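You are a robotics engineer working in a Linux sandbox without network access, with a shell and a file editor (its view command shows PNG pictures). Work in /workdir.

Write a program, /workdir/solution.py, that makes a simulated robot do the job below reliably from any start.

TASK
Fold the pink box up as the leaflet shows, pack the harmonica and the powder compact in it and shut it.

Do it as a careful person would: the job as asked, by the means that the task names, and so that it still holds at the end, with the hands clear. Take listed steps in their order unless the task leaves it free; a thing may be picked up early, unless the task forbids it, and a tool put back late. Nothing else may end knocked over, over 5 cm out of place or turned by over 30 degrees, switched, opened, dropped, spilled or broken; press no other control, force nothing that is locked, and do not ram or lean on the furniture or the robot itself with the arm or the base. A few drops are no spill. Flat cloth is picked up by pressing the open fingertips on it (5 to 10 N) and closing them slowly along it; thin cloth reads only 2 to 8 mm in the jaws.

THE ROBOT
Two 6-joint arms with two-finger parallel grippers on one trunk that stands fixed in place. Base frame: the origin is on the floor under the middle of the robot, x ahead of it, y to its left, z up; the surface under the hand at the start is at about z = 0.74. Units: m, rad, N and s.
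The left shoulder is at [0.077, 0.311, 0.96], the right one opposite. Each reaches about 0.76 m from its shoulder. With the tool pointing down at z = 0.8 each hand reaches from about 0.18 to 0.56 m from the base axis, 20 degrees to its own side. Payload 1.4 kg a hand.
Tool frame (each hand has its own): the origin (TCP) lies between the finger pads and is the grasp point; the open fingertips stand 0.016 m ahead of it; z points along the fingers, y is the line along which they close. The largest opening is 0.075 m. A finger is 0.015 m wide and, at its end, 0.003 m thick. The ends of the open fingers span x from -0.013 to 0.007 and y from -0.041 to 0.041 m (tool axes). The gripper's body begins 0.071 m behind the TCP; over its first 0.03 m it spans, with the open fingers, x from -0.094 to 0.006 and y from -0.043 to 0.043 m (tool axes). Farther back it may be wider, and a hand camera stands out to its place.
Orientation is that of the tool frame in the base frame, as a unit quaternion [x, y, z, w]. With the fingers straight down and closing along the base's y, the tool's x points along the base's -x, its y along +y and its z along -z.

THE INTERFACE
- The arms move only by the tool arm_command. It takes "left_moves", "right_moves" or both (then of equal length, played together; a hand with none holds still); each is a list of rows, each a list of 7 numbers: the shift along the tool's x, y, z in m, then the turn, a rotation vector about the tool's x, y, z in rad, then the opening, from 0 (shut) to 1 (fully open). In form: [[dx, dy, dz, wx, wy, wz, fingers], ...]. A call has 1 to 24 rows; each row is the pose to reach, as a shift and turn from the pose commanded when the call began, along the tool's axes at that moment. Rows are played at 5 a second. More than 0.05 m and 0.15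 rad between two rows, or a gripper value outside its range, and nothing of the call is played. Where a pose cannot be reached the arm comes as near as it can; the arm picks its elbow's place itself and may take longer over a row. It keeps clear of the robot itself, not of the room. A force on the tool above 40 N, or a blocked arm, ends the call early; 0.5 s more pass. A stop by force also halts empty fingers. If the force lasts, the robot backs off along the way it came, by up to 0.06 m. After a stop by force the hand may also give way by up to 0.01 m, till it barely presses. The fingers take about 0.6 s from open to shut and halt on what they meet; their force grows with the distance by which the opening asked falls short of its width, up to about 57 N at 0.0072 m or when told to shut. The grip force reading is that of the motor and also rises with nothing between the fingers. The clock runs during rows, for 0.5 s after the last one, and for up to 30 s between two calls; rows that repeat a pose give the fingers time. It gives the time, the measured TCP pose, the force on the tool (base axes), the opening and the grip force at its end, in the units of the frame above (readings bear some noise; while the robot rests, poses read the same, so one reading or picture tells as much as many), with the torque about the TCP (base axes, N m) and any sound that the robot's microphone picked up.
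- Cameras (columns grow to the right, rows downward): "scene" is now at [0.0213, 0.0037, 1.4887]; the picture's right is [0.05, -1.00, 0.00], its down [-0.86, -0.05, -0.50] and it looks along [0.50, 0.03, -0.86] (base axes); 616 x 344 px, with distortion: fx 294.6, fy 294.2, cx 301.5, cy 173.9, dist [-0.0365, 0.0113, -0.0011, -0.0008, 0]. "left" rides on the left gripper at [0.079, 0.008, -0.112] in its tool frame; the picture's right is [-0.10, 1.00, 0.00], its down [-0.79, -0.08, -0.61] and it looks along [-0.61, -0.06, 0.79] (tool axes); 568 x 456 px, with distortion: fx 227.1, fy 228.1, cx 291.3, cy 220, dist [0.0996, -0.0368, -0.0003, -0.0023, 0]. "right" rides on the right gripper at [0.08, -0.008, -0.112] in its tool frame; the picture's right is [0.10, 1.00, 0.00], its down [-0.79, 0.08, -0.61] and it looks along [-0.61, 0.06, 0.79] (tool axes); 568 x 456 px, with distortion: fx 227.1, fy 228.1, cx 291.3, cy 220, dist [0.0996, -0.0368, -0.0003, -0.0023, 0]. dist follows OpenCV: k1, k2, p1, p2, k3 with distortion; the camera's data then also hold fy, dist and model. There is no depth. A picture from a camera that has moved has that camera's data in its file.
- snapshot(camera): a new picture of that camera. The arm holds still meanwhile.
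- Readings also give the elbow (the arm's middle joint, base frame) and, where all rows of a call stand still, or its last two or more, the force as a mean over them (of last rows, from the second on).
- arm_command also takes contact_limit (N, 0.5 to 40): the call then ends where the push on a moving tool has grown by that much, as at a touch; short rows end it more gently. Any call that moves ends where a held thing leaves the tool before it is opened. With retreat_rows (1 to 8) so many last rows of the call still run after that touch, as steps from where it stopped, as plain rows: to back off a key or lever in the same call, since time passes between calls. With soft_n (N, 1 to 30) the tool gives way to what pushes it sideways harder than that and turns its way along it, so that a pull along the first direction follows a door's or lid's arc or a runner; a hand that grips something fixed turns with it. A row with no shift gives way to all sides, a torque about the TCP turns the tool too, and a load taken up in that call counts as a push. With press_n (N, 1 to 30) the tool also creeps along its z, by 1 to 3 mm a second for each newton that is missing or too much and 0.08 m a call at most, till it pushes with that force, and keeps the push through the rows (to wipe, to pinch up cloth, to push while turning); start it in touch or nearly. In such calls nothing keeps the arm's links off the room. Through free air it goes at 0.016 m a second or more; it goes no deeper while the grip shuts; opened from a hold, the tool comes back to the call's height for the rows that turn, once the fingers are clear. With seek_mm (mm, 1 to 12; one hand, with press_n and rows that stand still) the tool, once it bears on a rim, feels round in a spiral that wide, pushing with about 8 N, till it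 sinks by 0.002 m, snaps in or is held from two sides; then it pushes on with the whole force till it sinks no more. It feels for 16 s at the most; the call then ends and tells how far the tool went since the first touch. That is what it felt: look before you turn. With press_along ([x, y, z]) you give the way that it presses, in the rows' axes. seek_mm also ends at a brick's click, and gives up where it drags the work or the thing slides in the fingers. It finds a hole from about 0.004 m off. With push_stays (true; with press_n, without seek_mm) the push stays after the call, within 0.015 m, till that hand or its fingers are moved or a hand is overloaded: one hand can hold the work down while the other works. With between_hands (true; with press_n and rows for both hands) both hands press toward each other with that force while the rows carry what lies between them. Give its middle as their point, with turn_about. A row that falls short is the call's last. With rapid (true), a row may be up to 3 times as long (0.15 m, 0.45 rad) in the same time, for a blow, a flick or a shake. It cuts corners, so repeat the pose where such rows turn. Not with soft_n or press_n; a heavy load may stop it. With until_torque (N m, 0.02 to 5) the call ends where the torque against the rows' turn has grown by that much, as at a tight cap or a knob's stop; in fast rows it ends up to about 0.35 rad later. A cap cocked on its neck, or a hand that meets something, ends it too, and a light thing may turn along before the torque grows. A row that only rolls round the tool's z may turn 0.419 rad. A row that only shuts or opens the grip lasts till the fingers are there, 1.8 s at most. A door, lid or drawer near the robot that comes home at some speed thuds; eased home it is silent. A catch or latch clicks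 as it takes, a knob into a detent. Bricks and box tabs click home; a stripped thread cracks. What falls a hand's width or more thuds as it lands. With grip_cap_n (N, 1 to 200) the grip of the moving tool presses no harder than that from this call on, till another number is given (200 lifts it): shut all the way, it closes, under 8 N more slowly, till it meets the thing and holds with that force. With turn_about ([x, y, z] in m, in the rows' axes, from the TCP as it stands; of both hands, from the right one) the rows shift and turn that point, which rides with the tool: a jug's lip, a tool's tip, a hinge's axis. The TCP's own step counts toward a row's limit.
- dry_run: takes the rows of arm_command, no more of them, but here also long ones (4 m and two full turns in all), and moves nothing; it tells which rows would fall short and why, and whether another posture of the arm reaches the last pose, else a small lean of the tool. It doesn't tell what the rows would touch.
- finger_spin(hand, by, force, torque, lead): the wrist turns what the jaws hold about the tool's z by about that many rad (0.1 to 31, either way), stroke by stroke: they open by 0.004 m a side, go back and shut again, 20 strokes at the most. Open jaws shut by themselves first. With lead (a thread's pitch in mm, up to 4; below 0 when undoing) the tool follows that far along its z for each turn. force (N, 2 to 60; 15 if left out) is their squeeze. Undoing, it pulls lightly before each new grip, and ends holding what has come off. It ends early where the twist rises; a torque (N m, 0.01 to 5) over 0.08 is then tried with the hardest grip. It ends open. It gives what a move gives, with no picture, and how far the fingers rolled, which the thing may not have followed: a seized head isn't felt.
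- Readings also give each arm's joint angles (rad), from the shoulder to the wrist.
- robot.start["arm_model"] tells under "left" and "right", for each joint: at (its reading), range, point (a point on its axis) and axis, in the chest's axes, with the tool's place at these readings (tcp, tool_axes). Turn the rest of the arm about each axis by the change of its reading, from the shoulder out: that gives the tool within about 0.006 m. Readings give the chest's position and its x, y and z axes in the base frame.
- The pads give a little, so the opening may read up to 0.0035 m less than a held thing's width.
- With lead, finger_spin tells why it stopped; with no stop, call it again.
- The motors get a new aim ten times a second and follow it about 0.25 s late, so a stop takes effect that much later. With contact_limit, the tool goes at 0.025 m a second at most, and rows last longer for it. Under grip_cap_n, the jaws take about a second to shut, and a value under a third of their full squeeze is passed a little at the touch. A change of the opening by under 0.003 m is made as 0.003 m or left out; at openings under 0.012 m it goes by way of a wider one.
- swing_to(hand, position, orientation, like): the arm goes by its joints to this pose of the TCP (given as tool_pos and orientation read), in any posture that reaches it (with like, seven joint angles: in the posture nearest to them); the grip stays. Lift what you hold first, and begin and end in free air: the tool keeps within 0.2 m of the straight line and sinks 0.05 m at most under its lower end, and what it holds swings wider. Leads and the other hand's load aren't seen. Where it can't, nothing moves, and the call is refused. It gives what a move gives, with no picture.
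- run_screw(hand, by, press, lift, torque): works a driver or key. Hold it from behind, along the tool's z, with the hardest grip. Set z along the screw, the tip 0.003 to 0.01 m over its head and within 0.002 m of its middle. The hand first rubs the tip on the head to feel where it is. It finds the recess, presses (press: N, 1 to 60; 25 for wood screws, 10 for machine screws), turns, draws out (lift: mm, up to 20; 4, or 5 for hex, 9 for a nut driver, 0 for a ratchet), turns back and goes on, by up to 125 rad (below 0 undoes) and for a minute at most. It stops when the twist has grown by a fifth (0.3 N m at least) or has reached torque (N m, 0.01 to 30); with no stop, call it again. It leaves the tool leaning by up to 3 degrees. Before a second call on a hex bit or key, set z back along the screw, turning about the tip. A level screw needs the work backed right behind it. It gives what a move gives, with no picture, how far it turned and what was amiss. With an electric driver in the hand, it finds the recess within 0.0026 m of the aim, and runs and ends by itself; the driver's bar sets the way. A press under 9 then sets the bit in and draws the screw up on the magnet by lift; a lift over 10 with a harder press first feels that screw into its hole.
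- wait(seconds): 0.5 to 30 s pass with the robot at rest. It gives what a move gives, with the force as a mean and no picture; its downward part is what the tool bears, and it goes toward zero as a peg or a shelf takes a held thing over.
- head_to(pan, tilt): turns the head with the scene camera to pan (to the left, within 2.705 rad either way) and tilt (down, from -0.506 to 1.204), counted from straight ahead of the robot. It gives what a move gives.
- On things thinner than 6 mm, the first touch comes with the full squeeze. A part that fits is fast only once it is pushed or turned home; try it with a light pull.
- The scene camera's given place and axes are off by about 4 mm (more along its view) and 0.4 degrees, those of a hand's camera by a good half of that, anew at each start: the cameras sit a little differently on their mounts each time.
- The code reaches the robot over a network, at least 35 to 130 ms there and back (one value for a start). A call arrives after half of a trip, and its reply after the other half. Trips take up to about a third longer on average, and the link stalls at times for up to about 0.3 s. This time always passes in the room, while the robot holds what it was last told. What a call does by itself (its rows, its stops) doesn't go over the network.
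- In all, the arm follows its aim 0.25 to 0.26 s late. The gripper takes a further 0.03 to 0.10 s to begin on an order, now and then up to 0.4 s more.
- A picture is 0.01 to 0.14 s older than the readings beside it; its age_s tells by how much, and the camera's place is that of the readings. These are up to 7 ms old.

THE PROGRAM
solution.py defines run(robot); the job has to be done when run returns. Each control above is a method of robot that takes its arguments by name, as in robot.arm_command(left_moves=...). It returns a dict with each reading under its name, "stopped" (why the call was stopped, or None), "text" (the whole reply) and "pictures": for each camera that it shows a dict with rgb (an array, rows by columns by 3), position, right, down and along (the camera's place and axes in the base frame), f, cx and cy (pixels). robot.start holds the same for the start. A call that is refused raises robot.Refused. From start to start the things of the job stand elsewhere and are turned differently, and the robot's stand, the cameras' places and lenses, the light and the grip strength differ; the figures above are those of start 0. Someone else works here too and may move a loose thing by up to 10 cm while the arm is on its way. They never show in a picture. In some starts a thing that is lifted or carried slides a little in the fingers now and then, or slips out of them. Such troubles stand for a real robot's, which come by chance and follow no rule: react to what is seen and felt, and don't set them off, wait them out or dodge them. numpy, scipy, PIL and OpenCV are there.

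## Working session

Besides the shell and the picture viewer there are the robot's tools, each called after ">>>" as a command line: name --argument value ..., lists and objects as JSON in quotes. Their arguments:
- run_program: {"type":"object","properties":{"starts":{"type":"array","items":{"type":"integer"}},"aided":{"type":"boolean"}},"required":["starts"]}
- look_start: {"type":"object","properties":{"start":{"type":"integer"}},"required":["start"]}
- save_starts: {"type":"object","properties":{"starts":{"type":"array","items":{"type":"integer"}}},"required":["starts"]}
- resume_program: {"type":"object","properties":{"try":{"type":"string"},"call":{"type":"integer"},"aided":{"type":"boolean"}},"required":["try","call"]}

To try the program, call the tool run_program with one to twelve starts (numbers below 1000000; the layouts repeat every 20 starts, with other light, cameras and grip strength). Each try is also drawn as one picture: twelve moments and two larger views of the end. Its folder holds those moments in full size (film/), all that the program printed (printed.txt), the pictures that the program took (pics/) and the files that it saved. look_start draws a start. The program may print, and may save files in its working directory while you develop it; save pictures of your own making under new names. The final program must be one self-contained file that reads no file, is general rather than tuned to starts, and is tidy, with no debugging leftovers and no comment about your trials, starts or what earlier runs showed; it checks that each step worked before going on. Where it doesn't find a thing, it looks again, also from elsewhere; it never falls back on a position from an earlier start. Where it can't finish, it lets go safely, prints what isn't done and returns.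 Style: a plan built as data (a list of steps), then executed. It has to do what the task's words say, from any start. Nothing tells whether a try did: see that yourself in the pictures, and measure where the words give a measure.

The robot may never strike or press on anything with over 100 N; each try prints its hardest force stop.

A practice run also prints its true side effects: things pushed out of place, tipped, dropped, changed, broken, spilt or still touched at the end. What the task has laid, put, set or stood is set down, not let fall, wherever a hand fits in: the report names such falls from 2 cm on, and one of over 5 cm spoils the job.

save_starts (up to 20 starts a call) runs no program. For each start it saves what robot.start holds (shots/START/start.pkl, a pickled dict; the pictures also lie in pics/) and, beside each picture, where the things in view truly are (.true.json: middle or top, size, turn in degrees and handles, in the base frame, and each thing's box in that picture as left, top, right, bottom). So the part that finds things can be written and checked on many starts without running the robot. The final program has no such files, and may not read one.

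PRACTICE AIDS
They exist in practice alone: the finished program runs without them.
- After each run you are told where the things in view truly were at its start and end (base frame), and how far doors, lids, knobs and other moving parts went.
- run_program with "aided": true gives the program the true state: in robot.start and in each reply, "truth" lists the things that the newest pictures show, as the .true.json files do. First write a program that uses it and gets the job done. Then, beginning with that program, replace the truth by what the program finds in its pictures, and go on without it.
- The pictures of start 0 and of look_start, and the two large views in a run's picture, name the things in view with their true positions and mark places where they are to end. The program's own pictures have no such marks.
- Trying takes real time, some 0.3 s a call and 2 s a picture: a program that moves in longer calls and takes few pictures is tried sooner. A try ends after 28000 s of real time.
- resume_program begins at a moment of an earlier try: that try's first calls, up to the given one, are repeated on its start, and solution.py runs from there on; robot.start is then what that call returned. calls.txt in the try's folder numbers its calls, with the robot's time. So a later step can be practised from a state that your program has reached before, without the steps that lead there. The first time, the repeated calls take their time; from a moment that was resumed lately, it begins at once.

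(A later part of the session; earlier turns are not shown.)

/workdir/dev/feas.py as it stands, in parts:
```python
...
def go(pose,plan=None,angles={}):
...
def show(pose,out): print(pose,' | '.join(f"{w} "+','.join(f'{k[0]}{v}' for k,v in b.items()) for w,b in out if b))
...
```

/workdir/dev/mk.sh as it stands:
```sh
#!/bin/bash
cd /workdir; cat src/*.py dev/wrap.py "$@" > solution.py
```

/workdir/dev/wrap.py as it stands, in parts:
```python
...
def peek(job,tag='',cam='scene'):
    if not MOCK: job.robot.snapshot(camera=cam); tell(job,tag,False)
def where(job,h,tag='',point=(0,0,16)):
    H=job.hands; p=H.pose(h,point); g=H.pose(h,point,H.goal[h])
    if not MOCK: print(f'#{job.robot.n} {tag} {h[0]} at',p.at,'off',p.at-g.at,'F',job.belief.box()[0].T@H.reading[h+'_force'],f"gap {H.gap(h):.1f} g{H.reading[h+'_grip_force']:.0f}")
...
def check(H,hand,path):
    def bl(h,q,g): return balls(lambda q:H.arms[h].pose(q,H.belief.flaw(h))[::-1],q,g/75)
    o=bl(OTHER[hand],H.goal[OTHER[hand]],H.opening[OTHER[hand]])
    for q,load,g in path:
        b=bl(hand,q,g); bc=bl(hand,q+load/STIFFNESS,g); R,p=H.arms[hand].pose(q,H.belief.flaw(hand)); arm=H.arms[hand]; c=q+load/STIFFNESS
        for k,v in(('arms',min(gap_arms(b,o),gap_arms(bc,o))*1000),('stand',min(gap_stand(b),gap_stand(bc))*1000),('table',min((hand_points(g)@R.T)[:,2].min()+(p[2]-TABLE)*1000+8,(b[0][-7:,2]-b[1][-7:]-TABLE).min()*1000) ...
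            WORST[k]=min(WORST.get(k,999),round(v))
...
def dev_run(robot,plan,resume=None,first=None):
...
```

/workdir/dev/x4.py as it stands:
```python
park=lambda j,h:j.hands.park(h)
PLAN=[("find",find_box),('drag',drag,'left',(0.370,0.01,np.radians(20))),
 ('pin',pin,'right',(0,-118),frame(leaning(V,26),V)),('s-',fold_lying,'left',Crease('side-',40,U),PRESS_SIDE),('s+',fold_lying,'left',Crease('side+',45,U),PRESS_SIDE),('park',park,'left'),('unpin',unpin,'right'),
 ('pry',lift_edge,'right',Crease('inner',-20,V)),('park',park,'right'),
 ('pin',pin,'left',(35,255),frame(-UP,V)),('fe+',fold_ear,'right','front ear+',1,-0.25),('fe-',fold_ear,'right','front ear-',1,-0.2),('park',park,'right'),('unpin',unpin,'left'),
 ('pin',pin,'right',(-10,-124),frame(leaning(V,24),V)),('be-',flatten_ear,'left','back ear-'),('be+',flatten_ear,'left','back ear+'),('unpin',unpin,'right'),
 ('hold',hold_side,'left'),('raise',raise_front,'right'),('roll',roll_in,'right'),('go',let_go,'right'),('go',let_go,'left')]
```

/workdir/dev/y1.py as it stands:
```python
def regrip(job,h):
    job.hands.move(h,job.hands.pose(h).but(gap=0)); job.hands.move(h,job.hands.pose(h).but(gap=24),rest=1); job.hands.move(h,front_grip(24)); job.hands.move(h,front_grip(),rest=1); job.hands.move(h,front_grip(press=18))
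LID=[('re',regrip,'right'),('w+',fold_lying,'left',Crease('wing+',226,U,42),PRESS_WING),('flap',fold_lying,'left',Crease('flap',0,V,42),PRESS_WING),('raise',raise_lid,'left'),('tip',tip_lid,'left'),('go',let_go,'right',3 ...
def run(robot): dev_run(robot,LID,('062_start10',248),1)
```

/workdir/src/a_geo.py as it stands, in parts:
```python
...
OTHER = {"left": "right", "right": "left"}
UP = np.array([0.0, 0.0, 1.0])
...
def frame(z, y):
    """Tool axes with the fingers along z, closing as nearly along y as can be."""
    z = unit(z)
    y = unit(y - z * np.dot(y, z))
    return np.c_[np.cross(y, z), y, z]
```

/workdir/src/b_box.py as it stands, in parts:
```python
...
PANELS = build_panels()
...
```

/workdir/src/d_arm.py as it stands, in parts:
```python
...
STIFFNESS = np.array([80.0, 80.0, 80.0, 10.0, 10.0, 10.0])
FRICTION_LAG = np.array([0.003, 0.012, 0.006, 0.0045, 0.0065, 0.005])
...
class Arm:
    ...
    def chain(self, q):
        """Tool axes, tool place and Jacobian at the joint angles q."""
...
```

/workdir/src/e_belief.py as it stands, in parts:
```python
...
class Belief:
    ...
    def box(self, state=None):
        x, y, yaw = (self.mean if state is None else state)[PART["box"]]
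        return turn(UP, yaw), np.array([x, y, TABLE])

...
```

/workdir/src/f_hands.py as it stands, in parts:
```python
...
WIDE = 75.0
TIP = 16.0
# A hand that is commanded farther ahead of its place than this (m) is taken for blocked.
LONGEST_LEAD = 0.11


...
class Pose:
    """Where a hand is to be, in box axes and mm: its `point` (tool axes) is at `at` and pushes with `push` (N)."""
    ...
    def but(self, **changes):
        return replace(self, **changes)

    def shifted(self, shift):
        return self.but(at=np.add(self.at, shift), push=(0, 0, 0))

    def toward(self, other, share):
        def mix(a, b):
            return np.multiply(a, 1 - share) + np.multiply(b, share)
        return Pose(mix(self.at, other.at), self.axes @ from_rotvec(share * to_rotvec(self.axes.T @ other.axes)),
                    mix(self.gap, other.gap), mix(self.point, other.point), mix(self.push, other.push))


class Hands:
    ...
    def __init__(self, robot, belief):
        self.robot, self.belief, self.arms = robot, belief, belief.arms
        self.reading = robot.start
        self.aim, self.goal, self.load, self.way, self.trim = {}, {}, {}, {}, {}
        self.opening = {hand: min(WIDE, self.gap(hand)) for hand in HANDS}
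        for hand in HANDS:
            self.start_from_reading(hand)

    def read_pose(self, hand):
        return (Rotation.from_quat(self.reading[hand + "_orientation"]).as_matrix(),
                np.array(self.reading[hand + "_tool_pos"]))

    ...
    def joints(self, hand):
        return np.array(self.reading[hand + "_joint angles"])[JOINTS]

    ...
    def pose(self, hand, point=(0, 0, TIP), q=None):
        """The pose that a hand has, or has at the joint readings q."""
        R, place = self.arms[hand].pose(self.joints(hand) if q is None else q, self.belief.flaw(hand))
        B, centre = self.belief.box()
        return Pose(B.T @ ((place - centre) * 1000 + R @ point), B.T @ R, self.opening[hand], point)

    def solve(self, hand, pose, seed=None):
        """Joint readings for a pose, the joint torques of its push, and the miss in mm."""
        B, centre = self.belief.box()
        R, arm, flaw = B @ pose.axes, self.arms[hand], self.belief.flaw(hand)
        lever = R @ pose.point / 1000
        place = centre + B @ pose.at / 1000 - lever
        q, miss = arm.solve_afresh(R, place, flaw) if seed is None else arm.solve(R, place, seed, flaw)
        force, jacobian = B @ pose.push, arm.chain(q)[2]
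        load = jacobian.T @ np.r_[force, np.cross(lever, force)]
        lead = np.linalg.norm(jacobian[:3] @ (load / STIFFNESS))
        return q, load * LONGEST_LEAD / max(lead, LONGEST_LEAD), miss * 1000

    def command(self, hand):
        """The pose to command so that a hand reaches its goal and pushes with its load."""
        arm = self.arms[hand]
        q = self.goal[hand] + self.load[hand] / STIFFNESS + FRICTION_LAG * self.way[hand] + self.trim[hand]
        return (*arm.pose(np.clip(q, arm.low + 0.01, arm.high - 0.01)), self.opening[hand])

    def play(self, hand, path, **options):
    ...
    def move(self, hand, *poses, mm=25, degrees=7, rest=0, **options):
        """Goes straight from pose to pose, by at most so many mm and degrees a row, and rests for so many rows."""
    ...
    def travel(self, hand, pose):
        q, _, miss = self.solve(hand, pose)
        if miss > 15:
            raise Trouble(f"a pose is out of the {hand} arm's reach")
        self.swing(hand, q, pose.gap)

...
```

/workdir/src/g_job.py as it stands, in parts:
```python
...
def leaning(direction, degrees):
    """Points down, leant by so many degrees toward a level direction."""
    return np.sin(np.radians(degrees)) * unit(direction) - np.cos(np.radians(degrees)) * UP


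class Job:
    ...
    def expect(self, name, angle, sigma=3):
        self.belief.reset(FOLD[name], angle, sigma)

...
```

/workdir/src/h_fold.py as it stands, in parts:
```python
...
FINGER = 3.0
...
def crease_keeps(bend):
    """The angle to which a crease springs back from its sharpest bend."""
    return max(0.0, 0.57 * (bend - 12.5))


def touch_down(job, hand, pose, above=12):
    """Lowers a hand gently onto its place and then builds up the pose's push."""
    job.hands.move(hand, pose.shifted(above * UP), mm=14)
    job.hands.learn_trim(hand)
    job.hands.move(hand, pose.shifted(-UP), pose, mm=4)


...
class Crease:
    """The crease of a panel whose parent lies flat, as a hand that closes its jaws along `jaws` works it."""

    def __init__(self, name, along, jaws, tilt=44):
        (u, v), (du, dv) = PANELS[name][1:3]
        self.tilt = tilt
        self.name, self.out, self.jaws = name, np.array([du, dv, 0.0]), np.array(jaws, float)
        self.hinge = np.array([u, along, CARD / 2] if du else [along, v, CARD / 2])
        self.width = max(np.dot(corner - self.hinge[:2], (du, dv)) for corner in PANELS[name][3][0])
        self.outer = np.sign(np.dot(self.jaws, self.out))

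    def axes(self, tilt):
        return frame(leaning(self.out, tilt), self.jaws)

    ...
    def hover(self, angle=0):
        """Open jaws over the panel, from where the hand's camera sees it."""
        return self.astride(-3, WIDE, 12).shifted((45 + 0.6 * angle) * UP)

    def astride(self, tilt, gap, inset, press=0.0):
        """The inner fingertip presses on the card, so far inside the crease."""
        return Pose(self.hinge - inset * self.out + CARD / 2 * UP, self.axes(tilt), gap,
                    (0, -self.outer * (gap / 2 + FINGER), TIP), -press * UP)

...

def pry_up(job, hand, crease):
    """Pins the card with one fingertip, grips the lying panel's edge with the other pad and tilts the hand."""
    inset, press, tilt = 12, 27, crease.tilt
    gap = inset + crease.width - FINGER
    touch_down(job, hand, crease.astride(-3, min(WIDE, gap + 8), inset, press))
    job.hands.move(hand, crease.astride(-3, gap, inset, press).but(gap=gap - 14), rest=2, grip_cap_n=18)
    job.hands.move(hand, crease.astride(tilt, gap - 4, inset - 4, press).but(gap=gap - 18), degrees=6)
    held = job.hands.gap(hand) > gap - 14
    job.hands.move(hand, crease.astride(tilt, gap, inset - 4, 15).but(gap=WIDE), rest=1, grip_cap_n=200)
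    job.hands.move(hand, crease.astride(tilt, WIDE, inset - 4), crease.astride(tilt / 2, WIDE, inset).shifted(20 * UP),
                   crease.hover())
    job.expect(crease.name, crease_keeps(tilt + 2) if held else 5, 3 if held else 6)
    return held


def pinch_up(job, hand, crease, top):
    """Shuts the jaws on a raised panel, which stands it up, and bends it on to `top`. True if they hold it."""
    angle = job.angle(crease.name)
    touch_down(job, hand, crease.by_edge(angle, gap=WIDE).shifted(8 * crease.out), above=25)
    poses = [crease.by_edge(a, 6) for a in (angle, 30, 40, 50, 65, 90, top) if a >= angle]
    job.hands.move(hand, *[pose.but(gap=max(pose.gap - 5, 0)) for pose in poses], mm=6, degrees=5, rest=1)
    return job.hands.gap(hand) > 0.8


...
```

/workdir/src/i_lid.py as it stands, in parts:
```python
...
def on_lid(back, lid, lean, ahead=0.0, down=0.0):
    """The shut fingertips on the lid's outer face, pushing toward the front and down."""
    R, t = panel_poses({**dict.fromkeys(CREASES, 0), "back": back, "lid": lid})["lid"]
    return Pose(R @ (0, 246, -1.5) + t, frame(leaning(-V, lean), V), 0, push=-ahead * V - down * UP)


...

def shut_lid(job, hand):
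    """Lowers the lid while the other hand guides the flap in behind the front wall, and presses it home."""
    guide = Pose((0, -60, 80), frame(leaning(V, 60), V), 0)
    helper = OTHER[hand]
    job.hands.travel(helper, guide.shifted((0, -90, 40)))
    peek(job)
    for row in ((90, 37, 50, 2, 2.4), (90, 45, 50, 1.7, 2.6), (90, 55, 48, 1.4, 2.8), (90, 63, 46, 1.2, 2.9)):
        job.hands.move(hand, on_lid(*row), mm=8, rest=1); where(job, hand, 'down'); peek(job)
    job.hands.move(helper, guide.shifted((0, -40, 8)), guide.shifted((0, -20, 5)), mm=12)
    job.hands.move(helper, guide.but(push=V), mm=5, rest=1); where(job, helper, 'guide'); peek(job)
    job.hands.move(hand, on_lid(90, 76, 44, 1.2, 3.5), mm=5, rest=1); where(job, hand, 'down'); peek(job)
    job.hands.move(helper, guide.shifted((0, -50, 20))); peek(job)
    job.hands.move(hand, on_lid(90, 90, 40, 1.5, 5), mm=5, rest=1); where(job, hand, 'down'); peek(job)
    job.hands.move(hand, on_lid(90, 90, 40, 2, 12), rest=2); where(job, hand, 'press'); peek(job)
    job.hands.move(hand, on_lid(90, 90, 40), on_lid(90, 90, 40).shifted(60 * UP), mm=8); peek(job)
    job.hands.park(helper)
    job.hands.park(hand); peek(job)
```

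```bash
cd /workdir; export OMP_NUM_THREADS=1; python3 - <<'E'
s=open('src/f_hands.py').read()
s=s.replace('''        force, jacobian = B @ pose.push, arm.chain(q)[2]
        load = jacobian.T @ np.r_[force, np.cross(lever, force)]
        lead = np.linalg.norm(jacobian[:3] @ (load / STIFFNESS))
        return q, load * LONGEST_LEAD / max(lead, LONGEST_LEAD), miss * 1000
''','''        force = B @ pose.push
        return q, arm.chain(q)[2].T @ np.r_[force, np.cross(lever, force)], miss * 1000
''')
s=s.replace('''        arm = self.arms[hand]
        q = self.goal[hand] + self.load[hand] / STIFFNESS + FRICTION_LAG * self.way[hand] + self.trim[hand]
        return (*arm.pose(np.clip(q, arm.low + 0.01, arm.high - 0.01)), self.opening[hand])
''','''        arm, goal = self.arms[hand], self.goal[hand]
        lead = self.load[hand] / STIFFNESS + FRICTION_LAG * self.way[hand] + self.trim[hand]
        lead = lead * LONGEST_LEAD / max(np.linalg.norm(arm.pose(goal + lead)[1] - arm.pose(goal)[1]), LONGEST_LEAD)
        return (*arm.pose(np.clip(goal + lead, arm.low + 0.01, arm.high - 0.01)), self.opening[hand])
''')
s=s.replace("LONGEST_LEAD = 0.11\n","LONGEST_LEAD = 0.104\n")
open('src/f_hands.py','w').write(s)
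s=open('src/h_fold.py').read()
a=s.index('def pry_up'); b=s.index('def pinch_up')
s=s[:a]+'''def pry_up(job, hand, crease):
    """Pins the card with one fingertip, grips the lying panel's edge with the other pad and tilts the hand."""
    gap, press, bend, creep = 67.5, 27, np.radians(47), 5
    inset = gap + FINGER - crease.width
    across, rise = inset - creep + crease.width * np.cos(bend), crease.width * np.sin(bend)
    tilt = np.degrees(np.arctan2(rise, across))
    touch_down(job, hand, crease.astride(-3, WIDE, inset, press))
    job.hands.move(hand, crease.astride(-3, gap, inset, press).but(gap=gap - 8), rest=3, grip_cap_n=18)
    where(job, hand, 'grip')
    span = np.hypot(across, rise) - FINGER
    tilted = crease.astride(tilt, span, inset - creep, press)
    job.hands.move(hand, tilted.but(gap=span - 8 + job.hands.gap(hand) - gap, push=tilted.push - 2 * crease.out),
                   degrees=6, rest=1)
    where(job, hand, 'tilt', tilted.point); peek(job)
    held = job.hands.reading[hand + "_grip_force"] > 4
    job.hands.move(hand, crease.astride(tilt, span, inset - creep, 12).but(gap=WIDE), rest=1, grip_cap_n=200)
    job.hands.move(hand, crease.astride(tilt, WIDE, inset - creep),
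                   crease.astride(tilt / 2, WIDE, inset).shifted(20 * UP), crease.hover())
    job.expect(crease.name, crease_keeps(np.degrees(bend)) if held else 8, 3 if held else 6)
    return held


'''+s[b:]
s=s.replace('''    def __init__(self, name, along, jaws, tilt=44):
        (u, v), (du, dv) = PANELS[name][1:3]
        self.tilt = tilt
''','''    def __init__(self, name, along, jaws):
        (u, v), (du, dv) = PANELS[name][1:3]
''')
open('src/h_fold.py','w').write(s)
E
sed -i 's/,U,42)/,U)/; s/,V,42)/,V)/' dev/y1.py; dev/mk.sh dev/x4.py dev/y1.py
cat > /tmp/f.py <<'E'
import sys; sys.path.insert(0,'/workdir/dev'); sys.argv=['x','v']
from feas import *
exec(open('/workdir/dev/clear.py').read(),G); A={**G['TRAY'],'front':90,'rim':82,'inner':98,'wing-':94}
LIM['arms']=40; LIM['stand']=25
for p in itertools.product((374,),(-51,),(-6,)): show(p,go(p,[('hf',G['hold_front'],'right'),('w-',G['fold_lying'],'left',G['Crease']('wing-',226,G['U']),G['PRESS_WING'])]+G['LID'],A))
E
python3 /tmp/f.py
```

```text
(374, -51, -6) w- s13,T-99 | w+ T-99 | flap T-99 | shut a15
```

>>> resume_program --try "062_start10" --call 248 --aided true

```text
start 10: the program ran to its end; ended at 439 s after 15 calls; force stops 0; side effects: parcel box front is still touched; parcel box inner is still touched; picture: runs/066_start10/film.png
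truly, at the start (base frame, m): pink box middle [0.351, 0.054, 0.741], turned 23.0 degrees; harmonica middle [0.589, 0.187, 0.749], turned -7.0 degrees; pink box inside top [0.35, 0.056, 0.743], turned 23.0 degrees; powder compact middle [0.608, -0.156, 0.748], turned -63.0 degrees; cedar ring middle [0.335, 0.505, 0.79], turned -81.0 degrees; folded orange t-shirt middle [0.336, 0.51, 0.771], turned -89.0 degrees; folded red t-shirt middle [0.335, 0.502, 0.75], turned -91.0 degrees; pink box left front ear middle [0.29, -0.084, 0.741], turned to -0.0 degrees (shut 90.0, open 0.0); pink box wall top middle [0.406, -0.074, 0.741], turned to -0.0 degrees (shut 90.0, open 0.0); pink box inner wall middle [0.419, -0.104, 0.741], turned to -0.0 degrees (shut 90.0, open 0.0); pink box front wall middle [0.393, -0.044, 0.741], turned to -0.0 degrees (shut 90.0, open 0.0); pink box left side middle [0.249, 0.01, 0.741], turned to -0.0 degrees (shut 90.0, open 0.0); pink box right front ear middle [0.494, 0.004, 0.741], turned to -0.0 degrees (shut 90.0, open 0.0); pink box lid flap middle [0.232, 0.333, 0.741], turned to 0.0 degrees (shut 90.0, open 0.0); pink box left back ear middle [0.209, 0.105, 0.741], turned to 0.0 degrees (shut 90.0, open 0.0); blue shorts middle [0.571, 0.48, 0.775], its own corners (two of the hem, then the upper outer ends) [[0.522, 0.496, 0.745], [0.564, 0.38, 0.745], [0.605, 0.428, 0.745], [0.602, 0.473, 0.745]], the middle of its top edge [0.665, 0.509, 0.749], 26% lying open
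truly, at the end (base frame, m): pink box middle [0.373, -0.048, 0.742], turned -5.0 degrees; harmonica middle [0.589, 0.187, 0.749], turned -7.0 degrees; pink box inside top [0.373, -0.046, 0.744], turned -5.0 degrees; pink box right lid wing middle [0.49, 0.153, 0.751], turned to 26.2 degrees (shut 90.0, open 0.0); pink box inner wall middle [0.367, -0.118, 0.773], turned to 95.3 degrees (shut 90.0, open 0.0); pink box front wall middle [0.366, -0.124, 0.772], turned to 89.6 degrees (shut 90.0, open 0.0); pink box wall top middle [0.367, -0.121, 0.801], turned to 85.2 degrees (shut 90.0, open 0.0); pink box right side middle [0.454, -0.056, 0.772], turned to 91.2 degrees (shut 90.0, open 0.0); pink box lid middle [0.393, 0.158, 0.742], turned to 0.0 degrees (shut 90.0, open 0.0); pink box lid flap middle [0.402, 0.254, 0.742], turned to 0.6 degrees (shut 90.0, open 0.0); pink box left side middle [0.292, -0.04, 0.772], turned to 89.5 degrees (shut 90.0, open 0.0); pink box right back ear middle [0.431, 0.02, 0.771], turned to 91.0 degrees (shut 90.0, open 0.0); pink box back wall middle [0.383, 0.058, 0.742], turned to -0.3 degrees (shut 90.0, open 0.0); pink box left lid wing middle [0.319, 0.169, 0.765], turned to 96.0 degrees (shut 90.0, open 0.0); pink box left back ear middle [0.328, 0.03, 0.772], turned to 89.4 degrees (shut 90.0, open 0.0); folded grey shorts middle [0.336, -0.432, 0.763], turned -89.0 degrees
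truly, parts that move: pink box left front ear turns from 90 (shut) to 0 (open) degrees: -0 at the start, -0 to -0 on the way, -0 at the end; pink box wall top turns from 90 (shut) to 0 (open) degrees: -0 at the start, -0 to 85.2 on the way, 85.2 at the end; pink box inner wall turns from 90 (shut) to 0 (open) degrees: -0 at the start, -0 to 95.5 on the way, 95.3 at the end; pink box front wall turns from 90 (shut) to 0 (open) degrees: -0 at the start, -0 to 89.8 on the way, 89.6 at the end; pink box left side turns from 90 (shut) to 0 (open) degrees: -0 at the start, -0 to 89.6 on the way, 89.5 at the end; pink box right front ear turns from 90 (shut) to 0 (open) degrees: -0 at the start, -0 to -0 on the way, -0 at the end; pink box lid flap turns from 90 (shut) to 0 (open) degrees: 0 at the start, 0 to 0.6 on the way, 0.6 at the end; pink box left back ear turns from 90 (shut) to 0 (open) degrees: 0 at the start, 0 to 89.5 on the way, 89.4 at the end
== 1 w+ @248 t=414.1
#251 l(107, 267) box(374,-48,-6) err[ 0.3 -5.   0. ] w-=96/88
#254 grip l at [ 95.8 225.9   0.5] off [ 1.6 -0.1 -0.6] F [-4.3  1.2 24.5] gap 64.5 g15
#255 tilt l at [ 54.3 226.7  -3.3] off [-8.2  0.7 -6.3] F [ 3.  -1.1 14. ] gap 46.5 g0
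#256  box(374,-48,-6) w+=15
#259 l(83, 271) box(374,-48,-6) err[-0.3 -4.5 -0.3] w-=96/88
#262 grip l at [ 96.1 226.4   0.2] off [ 1.9  0.4 -0.9] F [-0.5 -0.1 25.5] gap 61.2 g10
  #263 STOP in row 8 (left hand): the arm was blocked; the commanded pose is no
FAILED in w+ Trouble('the left arm was stopped: stopped in row 8 (left hand): the arm was blocked; the commanded pose is now the measured one')
```

```bash
cd /workdir; export OMP_NUM_THREADS=1; cat > dev/y2.py <<'E'
def pry2(job,hand,crease,fx=0):
    H=job.hands
    gap, press, bend, creep = 67.5, 27, np.radians(47), 5
    inset = gap + FINGER - crease.width
    across, rise = inset - creep + crease.width * np.cos(bend), crease.width * np.sin(bend)
    tilt = np.degrees(np.arctan2(rise, across)); span = np.hypot(across, rise) - FINGER
    job.hands.travel(hand, crease.hover().shifted(60 * UP)); job.hands.move(hand, crease.hover()); job.check(hand)
    def W():
        q=H.pose(hand); g=H.gap(hand); i=H.pose(hand,(0,-crease.outer*(g/2+3),16)); o=H.pose(hand,(0,crease.outer*g/2,16)); R,at=H.read_pose(hand); a=H.aim[hand]
        qc=H.arms[hand].solve(a[0],a[1],H.joints(hand))[0]
        print('in',i.at[::2],'out',o.at[::2],'t%.0f'%np.degrees(np.arcsin(q.axes[:,2]@crease.out)),'F',np.round(job.belief.box()[0].T@H.reading[hand+'_force'])[::2],f"gap {g:.1f}/{H.opening[hand]:.0f} g{H.reading[hand+'_grip_force']:.0f}",'lead',round(np.linalg.norm(a[1]-at)*1000),np.round((qc-H.joints(hand))*100).astype(int)[1:5],end=' '); peek(job)
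    touch_down(job, hand, crease.astride(-3, WIDE, inset, press)); W()
    a=crease.astride(-3, gap, inset, press).but(gap=gap - 8)
    H.move(hand, a, rest=3, grip_cap_n=18); W()
    b=crease.astride(tilt, span, inset - creep, press).but(gap=span-8+H.gap(hand)-gap)
    for s in (.25,.5,.65,.8,.9,1): H.move(hand,a.toward(b,s), degrees=6); W()
def run(robot): dev_run(robot,[('p',pry2,'left',Crease('wing+',226,U))],('062_start10',248),0)
E
dev/mk.sh dev/x4.py dev/y2.py
```

```text
(no output)
```

>>> resume_program --try "062_start10" --call 248 --aided true

```text
start 10: the program ran to its end; ended at 434 s after 19 calls; force stops 0; side effects: parcel box front is still touched; parcel box inner is still touched; parcel box lid is still touched; picture: runs/067_start10/film.png
truly, at the start (base frame, m): pink box middle [0.351, 0.054, 0.741], turned 23.0 degrees; harmonica middle [0.589, 0.187, 0.749], turned -7.0 degrees; pink box inside top [0.35, 0.056, 0.743], turned 23.0 degrees; powder compact middle [0.608, -0.156, 0.748], turned -63.0 degrees; cedar ring middle [0.335, 0.505, 0.79], turned -81.0 degrees; folded orange t-shirt middle [0.336, 0.51, 0.771], turned -89.0 degrees; folded red t-shirt middle [0.335, 0.502, 0.75], turned -91.0 degrees; pink box left front ear middle [0.29, -0.084, 0.741], turned to -0.0 degrees (shut 90.0, open 0.0); pink box wall top middle [0.406, -0.074, 0.741], turned to -0.0 degrees (shut 90.0, open 0.0); pink box inner wall middle [0.419, -0.104, 0.741], turned to -0.0 degrees (shut 90.0, open 0.0); pink box front wall middle [0.393, -0.044, 0.741], turned to -0.0 degrees (shut 90.0, open 0.0); pink box left side middle [0.249, 0.01, 0.741], turned to -0.0 degrees (shut 90.0, open 0.0); pink box right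 front ear middle [0.494, 0.004, 0.741], turned to -0.0 degrees (shut 90.0, open 0.0); pink box lid flap middle [0.232, 0.333, 0.741], turned to 0.0 degrees (shut 90.0, open 0.0); pink box left back ear middle [0.209, 0.105, 0.741], turned to 0.0 degrees (shut 90.0, open 0.0); blue shorts middle [0.571, 0.48, 0.775], its own corners (two of the hem, then the upper outer ends) [[0.522, 0.496, 0.745], [0.564, 0.38, 0.745], [0.605, 0.428, 0.745], [0.602, 0.473, 0.745]], the middle of its top edge [0.665, 0.509, 0.749], 26% lying open
truly, at the end (base frame, m): pink box middle [0.372, -0.048, 0.743], turned -5.0 degrees; harmonica middle [0.589, 0.187, 0.749], turned -7.0 degrees; pink box inside top [0.373, -0.046, 0.744], turned -5.0 degrees; pink box inner wall middle [0.366, -0.118, 0.773], turned to 95.3 degrees (shut 90.0, open 0.0); pink box front wall middle [0.365, -0.124, 0.772], turned to 89.6 degrees (shut 90.0, open 0.0); pink box right lid wing middle [0.491, 0.153, 0.746], turned to 12.3 degrees (shut 90.0, open 0.0); pink box wall top middle [0.366, -0.121, 0.802], turned to 85.1 degrees (shut 90.0, open 0.0); pink box right side middle [0.453, -0.055, 0.772], turned to 91.2 degrees (shut 90.0, open 0.0); pink box lid middle [0.392, 0.159, 0.742], turned to -0.1 degrees (shut 90.0, open 0.0); pink box lid flap middle [0.401, 0.255, 0.742], turned to 0.6 degrees (shut 90.0, open 0.0); pink box left side middle [0.291, -0.04, 0.773], turned to 89.5 degrees (shut 90.0, open 0.0); pink box right back ear middle [0.431, 0.02, 0.771], turned to 91.0 degrees (shut 90.0, open 0.0); pink box back wall middle [0.382, 0.058, 0.743], turned to -0.4 degrees (shut 90.0, open 0.0); pink box left lid wing middle [0.318, 0.169, 0.765], turned to 96.0 degrees (shut 90.0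, open 0.0); pink box left back ear middle [0.327, 0.03, 0.773], turned to 89.4 degrees (shut 90.0, open 0.0); folded grey shorts middle [0.336, -0.432, 0.763], turned -89.0 degrees
truly, parts that move: pink box left front ear turns from 90 (shut) to 0 (open) degrees: -0 at the start, -0 to -0 on the way, -0 at the end; pink box wall top turns from 90 (shut) to 0 (open) degrees: -0 at the start, -0 to 85.1 on the way, 85.1 at the end; pink box inner wall turns from 90 (shut) to 0 (open) degrees: -0 at the start, -0 to 95.5 on the way, 95.3 at the end; pink box front wall turns from 90 (shut) to 0 (open) degrees: -0 at the start, -0 to 89.8 on the way, 89.6 at the end; pink box left side turns from 90 (shut) to 0 (open) degrees: -0 at the start, -0 to 89.6 on the way, 89.5 at the end; pink box right front ear turns from 90 (shut) to 0 (open) degrees: -0 at the start, -0 to -0 on the way, -0 at the end; pink box lid flap turns from 90 (shut) to 0 (open) degrees: 0 at the start, 0 to 0.6 on the way, 0.6 at the end; pink box left back ear turns from 90 (shut) to 0 (open) degrees: 0 at the start, 0 to 89.5 on the way, 89.4 at the end
== 0 p @248 t=414.1
#251 l(106, 266) box(374,-48,-6) err[ 0.6 -4.8  0. ] w-=96/88
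in [56.   1.9] out [132.9  -2. ] t-3 F [-6. 27.] gap 74.0/75 g0 lead 77 [ 14   3 -19  -8] #254  box(374,-48,-6)
in [60.1  1.7] out [128.1  -0.7] t-2 F [-6. 25.] gap 65.0/60 g14 lead 71 [ 13   3 -17  -8] #256  box(374,-48,-6)
in [57.3  1. ] out [124.1   9.1] t7 F [ 1. 24.] gap 64.3/57 g14 lead 74 [12  5 -7 -8] #258  box(374,-48,-6) w+=12
in [63.9  0.2] out [119.8  17.5] t17 F [-1. 24.] gap 55.5/54 g8 lead 95 [ 12   6   6 -10] #260  box(374,-48,-6) w+=24
in [63.  -0.6] out [115.3  21.4] t23 F [ 3. 21.] gap 53.7/52 g6 lead 100 [ 10   6  11 -10] #262  box(374,-48,-6) w+=30
in [65.6 -0.3] out [113.3  26. ] t29 F [ 5. 16.] gap 51.5/51 g4 lead 101 [  8   6  15 -10] #264  box(374,-48,-6) w+=35
in [67.1 -0.1] out [111.1  28.7] t33 F [ 5. 13.] gap 49.5/49 g0 lead 102 [ 7  5 19 -9] #266  box(374,-49,-5) w+=12
  #267 STOP in row 1 (left hand): the arm was blocked; the commanded pose is no
FAILED in p Trouble('the left arm was stopped: stopped in row 1 (left hand): the arm was blocked; the commanded pose is now the measured one')
```

```bash
cd /workdir; export OMP_NUM_THREADS=1; python3 - <<'E'
s=open('src/h_fold.py').read()
a=s.index('def pry_up'); b=s.index('def pinch_up')
s=s[:a]+'''def pry_up(job, hand, crease):
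    """Pins the card with one fingertip, grips the lying panel's edge with the other pad and tilts the hand.

    Each stroke starts from what the crease kept of the last. True once two have held."""
    gap, press, tilt, strokes = 67.5, 27, 23, 0
    inset = gap + FINGER - crease.width
    tilted = crease.astride(tilt, gap - 6, inset - 3, press)
    for _ in range(4):
        touch_down(job, hand, crease.astride(-3, WIDE, inset, press))
        job.hands.move(hand, crease.astride(-3, gap, inset, press).but(gap=gap - 9), rest=3, grip_cap_n=18)
        where(job, hand, 'grip')
        job.hands.move(hand, tilted.but(gap=gap - 20), degrees=6)
        where(job, hand, 'tilt', tilted.point); peek(job)
        strokes += job.hands.reading[hand + "_grip_force"] > 3
        job.hands.move(hand, tilted.but(gap=WIDE, push=-12 * UP), rest=1, grip_cap_n=200)
        job.hands.move(hand, crease.astride(tilt, WIDE, inset), crease.astride(tilt / 2, WIDE, inset).shifted(12 * UP))
        if strokes == 2:
            break
    job.hands.move(hand, crease.hover())
    job.expect(crease.name, 9.5 * strokes, 3)
    return strokes == 2


'''+s[b:]
open('src/h_fold.py','w').write(s)
E
sed -i 's/LONGEST_LEAD = 0.104/LONGEST_LEAD = 0.1/' src/f_hands.py
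sed -i 's|s.o\[h+._finger_gap.\]=H.opening\[h\]/1000|&; s.o[h+"_grip_force"]=10|' dev/mock.py
dev/mk.sh dev/x4.py dev/y1.py; python3 /tmp/f.py
```

```text
(374, -51, -6) w- s13 | raise a22 | shut a15
```

>>> resume_program --try "062_start10" --call 248 --aided true

```text
start 10: the program ran to its end; ended at 589 s after 113 calls; force stops 0; side effects: none; picture: runs/068_start10/film.png
truly, at the start (base frame, m): pink box middle [0.351, 0.054, 0.741], turned 23.0 degrees; harmonica middle [0.589, 0.187, 0.749], turned -7.0 degrees; pink box inside top [0.35, 0.056, 0.743], turned 23.0 degrees; powder compact middle [0.608, -0.156, 0.748], turned -63.0 degrees; cedar ring middle [0.335, 0.505, 0.79], turned -81.0 degrees; folded orange t-shirt middle [0.336, 0.51, 0.771], turned -89.0 degrees; folded red t-shirt middle [0.335, 0.502, 0.75], turned -91.0 degrees; pink box left front ear middle [0.29, -0.084, 0.741], turned to -0.0 degrees (shut 90.0, open 0.0); pink box wall top middle [0.406, -0.074, 0.741], turned to -0.0 degrees (shut 90.0, open 0.0); pink box inner wall middle [0.419, -0.104, 0.741], turned to -0.0 degrees (shut 90.0, open 0.0); pink box front wall middle [0.393, -0.044, 0.741], turned to -0.0 degrees (shut 90.0, open 0.0); pink box left side middle [0.249, 0.01, 0.741], turned to -0.0 degrees (shut 90.0, open 0.0); pink box right front ear middle [0.494, 0.004, 0.741], turned to -0.0 degrees (shut 90.0, open 0.0); pink box lid flap middle [0.232, 0.333, 0.741], turned to 0.0 degrees (shut 90.0, open 0.0); pink box left back ear middle [0.209, 0.105, 0.741], turned to 0.0 degrees (shut 90.0, open 0.0); blue shorts middle [0.571, 0.48, 0.775], its own corners (two of the hem, then the upper outer ends) [[0.522, 0.496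, 0.745], [0.564, 0.38, 0.745], [0.605, 0.428, 0.745], [0.602, 0.473, 0.745]], the middle of its top edge [0.665, 0.509, 0.749], 26% lying open
truly, at the end (base frame, m): pink box middle [0.358, -0.297, 0.741], turned -2.0 degrees; harmonica middle [0.589, 0.187, 0.749], turned -7.0 degrees; pink box inside top [0.358, -0.295, 0.743], turned -2.0 degrees; powder compact middle [0.608, -0.156, 0.748], turned -63.0 degrees; pink box wall top middle [0.355, -0.37, 0.801], turned to 86.3 degrees (shut 90.0, open 0.0); pink box inner wall middle [0.355, -0.366, 0.772], turned to 93.0 degrees (shut 90.0, open 0.0); pink box front wall middle [0.355, -0.373, 0.771], turned to 89.5 degrees (shut 90.0, open 0.0); pink box left side middle [0.277, -0.293, 0.771], turned to 89.4 degrees (shut 90.0, open 0.0); cedar block middle [0.288, -0.483, 0.779], turned -77.0 degrees; brush middle [0.362, -0.488, 0.784], turned -92.0 degrees; cedar ring middle [0.335, 0.505, 0.79], turned -81.0 degrees; folded grey shorts middle [0.329, -0.484, 0.763], turned -93.0 degrees; pink box left back ear middle [0.309, -0.221, 0.771], turned to 89.3 degrees (shut 90.0, open 0.0); pink box right side middle [0.439, -0.3, 0.771], turned to 91.0 degrees (shut 90.0, open 0.0); pink box left lid wing middle [0.288, -0.132, 0.845], turned to 89.8 degrees (shut 90.0, open 0.0); folded black shorts middle [0.315, -0.486, 0.747], turned -93.0 degrees
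truly, parts that move: pink box left front ear turns from 90 (shut) to 0 (open) degrees: -0 at the start, -0 to -0 on the way, -0 at the end; pink box wall top turns from 90 (shut) to 0 (open) degrees: -0 at the start, -0 to 86.9 on the way, 86.3 at the end; pink box inner wall turns from 90 (shut) to 0 (open) degrees: -0 at the start, -0 to 95.5 on the way, 93 at the end; pink box front wall turns from 90 (shut) to 0 (open) degrees: -0 at the start, -0 to 90.4 on the way, 89.5 at the end; pink box left side turns from 90 (shut) to 0 (open) degrees: -0 at the start, -0 to 89.6 on the way, 89.4 at the end; pink box right front ear turns from 90 (shut) to 0 (open) degrees: -0 at the start, -0 to 89.9 on the way, 89.9 at the end; pink box lid flap turns from 90 (shut) to 0 (open) degrees: 0 at the start, 0 to 172 on the way, 99 at the end; pink box left back ear turns from 90 (shut) to 0 (open) degrees: 0 at the start, 0 to 90.1 on the way, 89.3 at the end
=472.5
#288 l(94, 160) box(372,-51,-4) err[ 0.3 -3.6 -0.6] w-=96/88 w+=97/88
#291 grip l at [ -2.5 300.4   0.4] off [-2.5  4.2 -0.7] F [-1.  -3.3 26.2] gap 64.0 g11
#292 tilt l at [ -2.7 261.8   0.6] off [-2.7 -0.7 -2.4] F [-9.1  2.7 28.7] gap 57.5 g4
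#293  box(372,-51,-4) flap=32
#298 grip l at [ -0.8 298.9   0.4] off [-0.8  2.7 -0.7] F [ 1.9 -2.4 25.4] gap 64.0 g10
#299 tilt l at [ -0.9 260.1   0.5] off [-0.9 -2.4 -2.5] F [-4.   1.2 27.5] gap 58.0 g8
#300  box(372,-51,-4) flap=42 w+=88
#304 l(73, 144) box(372,-51,-4) err[ 0.2 -4.3 -0.7] flap=16/17 w-=96/88 w+=86/89
#314 l(115, 189) box(372,-53,-5) err[ 0.4 -4.4 -0.2] flap=98/88 w-=96/89
== 3 raise @315 t=518.7
#318 l(144, 301) box(372,-53,-5) err[-0.8 -4.9  0.1] w-=96/89 flap=98/88
#320 pinch l at [-78.7 207.8  37. ] off [-1.1  2.8 -4.5] F [1.8 0.7 0.4] gap 2.5 g17
#321  box(372,-53,-4) w-=90
#322 lift l at [-79.4  88.8 131.3] off [-1.9  3.8 -3.6] F [-4.2  8.1 -1.8] gap 2.5 g18
#323  box(371,-54,-4,tilt1) inner=94 rim=87 back=66
#327 s(253, 318) box(371,-54,-4) err[ 1.  -5.6  0.3] inner=94/98 rim=87/82 back=19/20 flap=98/88
== 4 tip @327 t=543.0
#329 start l at [ -2.8 251.5  41.7] off [-2.8  2.5 -2.3] F [ 3.7  2.5 -3. ] gap 0.0 g40
#330  box(371,-54,-4)
#331 tip l at [ -3.4  28.6 152.1] off [-3.4  0.5 -7.2] F [-6.1  2.9  0.9] gap 0.0 g39
#332  box(371,-54,-4) lid=28 back=90
== 5 go @332 t=553.2
== 6 shut @335 t=559.2
#337  box(366,-190,-3) lid=12 back=52
#338 down l at [ -4.1  15.8 136.6] off [ -4.1   2.6 -13.9] F [-3.9  2.5  0.5] gap 0.0 g39
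#339  box(366,-195,-3)
#340 down l at [ -3.4   5.3 125.9] off [ -3.4   3.9 -14.9] F [-7.   2.5  0.7] gap 0.0 g40
#341  box(366,-202,-3)
#342 down l at [ -2.3  -5.4 109.7] off [ -2.3   5.8 -16.8] F [-3.7  1.3 -0.2] gap 0.0 g39
#343  box(366,-206,-3)
#344 down l at [ -1.  -12.7  98.5] off [ -1.    6.7 -15.1] F [-3.8  2.3  1. ] gap 0.0 g40
#345  box(365,-215,-3) back=50
#347 guide r at [ -1.8 -56.3  80.2] off [-1.8  3.7  0.2] F [ 0.  -0.3  1.6] gap 0.0 g39
#348  box(365,-216,-3)
#349 down l at [  0.3 -19.8  78.9] off [  0.3   8.9 -11.7] F [-4.8  3.4  3. ] gap 0.0 g40
#350  box(366,-250,-3) back=41
#352  box(366,-250,-3)
#353 down l at [ -0.9 -16.9  43.6] off [ -0.9  15.8 -20.6] F [-2.9  4.1  2.8] gap 0.0 g39
#354  box(363,-284,-3,tilt1) flap=104 back=28
#355 press l at [-7.3  1.4 11.3] off [ -7.3  34.1 -52.9] F [0.2 2.7 3. ] gap 0.0 g40
#356  box(359,-295,-2,tilt1) lid=9 flap=113 back=20
#358  box(358,-297,-2) flap=99 back=36
#361  box(358,-297,-2)
== end @361 t=589.0
```

```bash
cd /workdir; export OMP_NUM_THREADS=1; python3 - <<'E'
s=open('src/i_lid.py').read()
a=s.index('def shut_lid')
s=s[:a]+'''def brace(lean, gap, height, ahead=2.0):
    """The outer fingertip against the front wall; leant, the inner finger is a ramp over the rim."""
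    return Pose((30, -78, height), frame(leaning(V, lean), V), gap, (0, -gap / 2, TIP), ahead * V)


def shut_lid(job, hand):
    """Lowers the lid while the other hand braces the box and guides the flap in, and presses it home."""
    helper = OTHER[hand]
    job.hands.move(helper, brace(0, 10, 28).but(gap=0))
    job.hands.move(helper, brace(0, 10, 28), brace(0, 22, 34), brace(10, 27, 46), brace(55, 27, 49), mm=6, degrees=5)
    where(job, helper, 'brace', brace(55, 27, 49).point); peek(job)
    for row in ((90, 37, 50, 2.3, 1.8), (90, 45, 50, 2, 2.1), (90, 55, 48, 1.6, 2.4), (90, 63, 46, 1.3, 2.7), (90, 76, 44, 1.2, 3)):
        job.hands.move(hand, on_lid(*row), mm=8, rest=1); where(job, hand, 'down'); peek(job)
    job.hands.move(helper, brace(55, 27, 49, 0), brace(55, 27, 49, 0).shifted((0, -50, 20))); peek(job)
    job.hands.move(hand, on_lid(90, 90, 40, 1.5, 5), mm=5, rest=1); where(job, hand, 'down'); peek(job)
    job.hands.move(hand, on_lid(90, 90, 40, 2, 12), rest=2); where(job, hand, 'press'); peek(job)
    job.hands.move(hand, on_lid(90, 90, 40), on_lid(90, 90, 40).shifted(60 * UP), mm=8); peek(job)
    job.hands.park(helper)
    job.hands.park(hand); peek(job)
'''
s=s.replace("R @ (0, 246, -1.5)","R @ (-10, 246, -1.5)")
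open('src/i_lid.py','w').write(s)
E
cat > dev/y1.py <<'E'
LID=[('tip',tip_lid,'left'),('shut',shut_lid,'left')]
def run(robot): dev_run(robot,LID,('068_start10',332),1)
E
dev/mk.sh dev/x4.py dev/y1.py; cat > /tmp/f.py <<'E'
import sys; sys.path.insert(0,'/workdir/dev'); sys.argv=['x','v']
from feas import *
exec(open('/workdir/dev/clear.py').read(),G); A={**G['TRAY'],'front':90,'rim':82,'inner':98,'wing-':94,'back':20}
LIM['arms']=40; LIM['stand']=25
for p in itertools.product((374,),(-110,-51,0),(-6,)): show(p,go(p,[('hf',G['hold_front'],'right')]+G['LID'],A))
E
python3 /tmp/f.py
```

```text
(374, -110, -6) shut a39
(374, -51, -6) shut a39
(374, 0, -6) shut a39
```

>>> resume_program --try "068_start10" --call 332 --aided true

```text
start 10: the program ran to its end; ended at 571 s after 16 calls; force stops 0; side effects: parcel box lid is still touched; parcel box flap is still touched; picture: runs/069_start10/film.png
truly, at the start (base frame, m): pink box middle [0.351, 0.054, 0.741], turned 23.0 degrees; harmonica middle [0.589, 0.187, 0.749], turned -7.0 degrees; pink box inside top [0.35, 0.056, 0.743], turned 23.0 degrees; powder compact middle [0.608, -0.156, 0.748], turned -63.0 degrees; cedar ring middle [0.335, 0.505, 0.79], turned -81.0 degrees; folded orange t-shirt middle [0.336, 0.51, 0.771], turned -89.0 degrees; folded red t-shirt middle [0.335, 0.502, 0.75], turned -91.0 degrees; pink box left front ear middle [0.29, -0.084, 0.741], turned to -0.0 degrees (shut 90.0, open 0.0); pink box wall top middle [0.406, -0.074, 0.741], turned to -0.0 degrees (shut 90.0, open 0.0); pink box inner wall middle [0.419, -0.104, 0.741], turned to -0.0 degrees (shut 90.0, open 0.0); pink box front wall middle [0.393, -0.044, 0.741], turned to -0.0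 degrees (shut 90.0, open 0.0); pink box left side middle [0.249, 0.01, 0.741], turned to -0.0 degrees (shut 90.0, open 0.0); pink box right front ear middle [0.494, 0.004, 0.741], turned to -0.0 degrees (shut 90.0, open 0.0); pink box lid flap middle [0.232, 0.333, 0.741], turned to 0.0 degrees (shut 90.0, open 0.0); pink box left back ear middle [0.209, 0.105, 0.741], turned to 0.0 degrees (shut 90.0, open 0.0); blue shorts middle [0.571, 0.48, 0.775], its own corners (two of the hem, then the upper outer ends) [[0.522, 0.496, 0.745], [0.564, 0.38, 0.745], [0.605, 0.428, 0.745], [0.602, 0.473, 0.745]], the middle of its top edge [0.665, 0.509, 0.749], 26% lying open
truly, at the end (base frame, m): pink box middle [0.37, -0.074, 0.794], turned 4.0 degrees; harmonica middle [0.589, 0.187, 0.749], turned -7.0 degrees; pink box inside top [0.37, -0.074, 0.796], turned 4.0 degrees; powder compact middle [0.608, -0.156, 0.748], turned -63.0 degrees; pink box lid middle [0.374, -0.129, 0.906], turned to 31.9 degrees (shut 90.0, open 0.0); pink box wall top middle [0.377, -0.168, 0.786], turned to 86.2 degrees (shut 90.0, open 0.0); pink box inner wall middle [0.375, -0.146, 0.768], turned to 93.1 degrees (shut 90.0, open 0.0); pink box lid flap middle [0.379, -0.2, 0.899], turned to 100.3 degrees (shut 90.0, open 0.0); pink box front wall middle [0.375, -0.15, 0.762], turned to 89.5 degrees (shut 90.0, open 0.0); pink box left lid wing middle [0.298, -0.144, 0.885], turned to 89.8 degrees (shut 90.0, open 0.0); pink box right lid wing middle [0.454, -0.132, 0.885], turned to 82.9 degrees (shut 90.0, open 0.0); pink box left front ear middle [0.323, -0.152, 0.765], turned to 89.6 degrees (shut 90.0, open 0.0); pink box back wall middle [0.367, -0.04, 0.868], turned to 90.6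 degrees (shut 90.0, open 0.0); pink box left back ear middle [0.315, -0.048, 0.863], turned to 96.0 degrees (shut 90.0, open 0.0); pink box right side middle [0.452, -0.089, 0.815], turned to 90.7 degrees (shut 90.0, open 0.0); pink box right back ear middle [0.419, -0.04, 0.863], turned to 96.2 degrees (shut 90.0, open 0.0)
truly, parts that move: pink box left front ear turns from 90 (shut) to 0 (open) degrees: -0 at the start, -0 to 89.6 on the way, 89.6 at the end; pink box wall top turns from 90 (shut) to 0 (open) degrees: -0 at the start, -0 to 86.9 on the way, 86.2 at the end; pink box inner wall turns from 90 (shut) to 0 (open) degrees: -0 at the start, -0 to 95.5 on the way, 93.1 at the end; pink box front wall turns from 90 (shut) to 0 (open) degrees: -0 at the start, -0 to 90.4 on the way, 89.5 at the end; pink box left side turns from 90 (shut) to 0 (open) degrees: -0 at the start, -0 to 89.6 on the way, 89.4 at the end; pink box right front ear turns from 90 (shut) to 0 (open) degrees: -0 at the start, -0 to -0 on the way, -0 at the end; pink box lid flap turns from 90 (shut) to 0 (open) degrees: 0 at the start, 0 to 172 on the way, 100.3 at the end; pink box left back ear turns from 90 (shut) to 0 (open) degrees: 0 at the start, 0 to 101.6 on the way, 96 at the end
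== 1 shut @332 t=553.2
#334 brace r at [ 28.6 -73.8  48.5] off [-1.4  4.2 -0.5] F [-0.9 -0.8  1.8] gap 25.3 g0
#335  box(373,-49,-1,tilt1) lid=30
#336 down l at [-10.9  15.  145.3] off [-0.9  1.7 -5.2] F [2.1 0.9 1.3] gap 0.0 g39
#337  box(366,-50,4,tilt2) lid=38
#338 down l at [ -9.    5.3 147.6] off [1.  3.9 6.9] F [-1.4  5.3  5.8] gap 0.0 g39
#339  box(367,-53,4,tilt4)
#340 down l at [ -6.5 -13.7 155.6] off [ 3.5 -2.5 29.1] F [-5.1  7.  11.2] gap 0.0 g40
#341  box(367,-55,4,tilt12) be-=92
#342 down l at [ -3.8 -27.7 159.4] off [ 6.2 -8.3 45.8] F [-4.2  6.7 13.3] gap 0.0 g40
#343  box(367,-57,4,tilt17) be-=94 be+=95
#344 down l at [  0.2 -55.4 164.7] off [ 10.2 -26.6  74.1] F [-5.   4.4 15.8] gap 0.0 g39
#345  box(368,-62,4,tilt27) w+=85 be-=100 be+=100
#347  box(368,-62,4,tilt28) be-=102 be+=102
  #348 STOP in row 7 (left hand): the arm was blocked; the commanded pose is no
FAILED in shut Trouble('the left arm was stopped: stopped in row 7 (left hand): the arm was blocked; the commanded pose is now the measured one')
```

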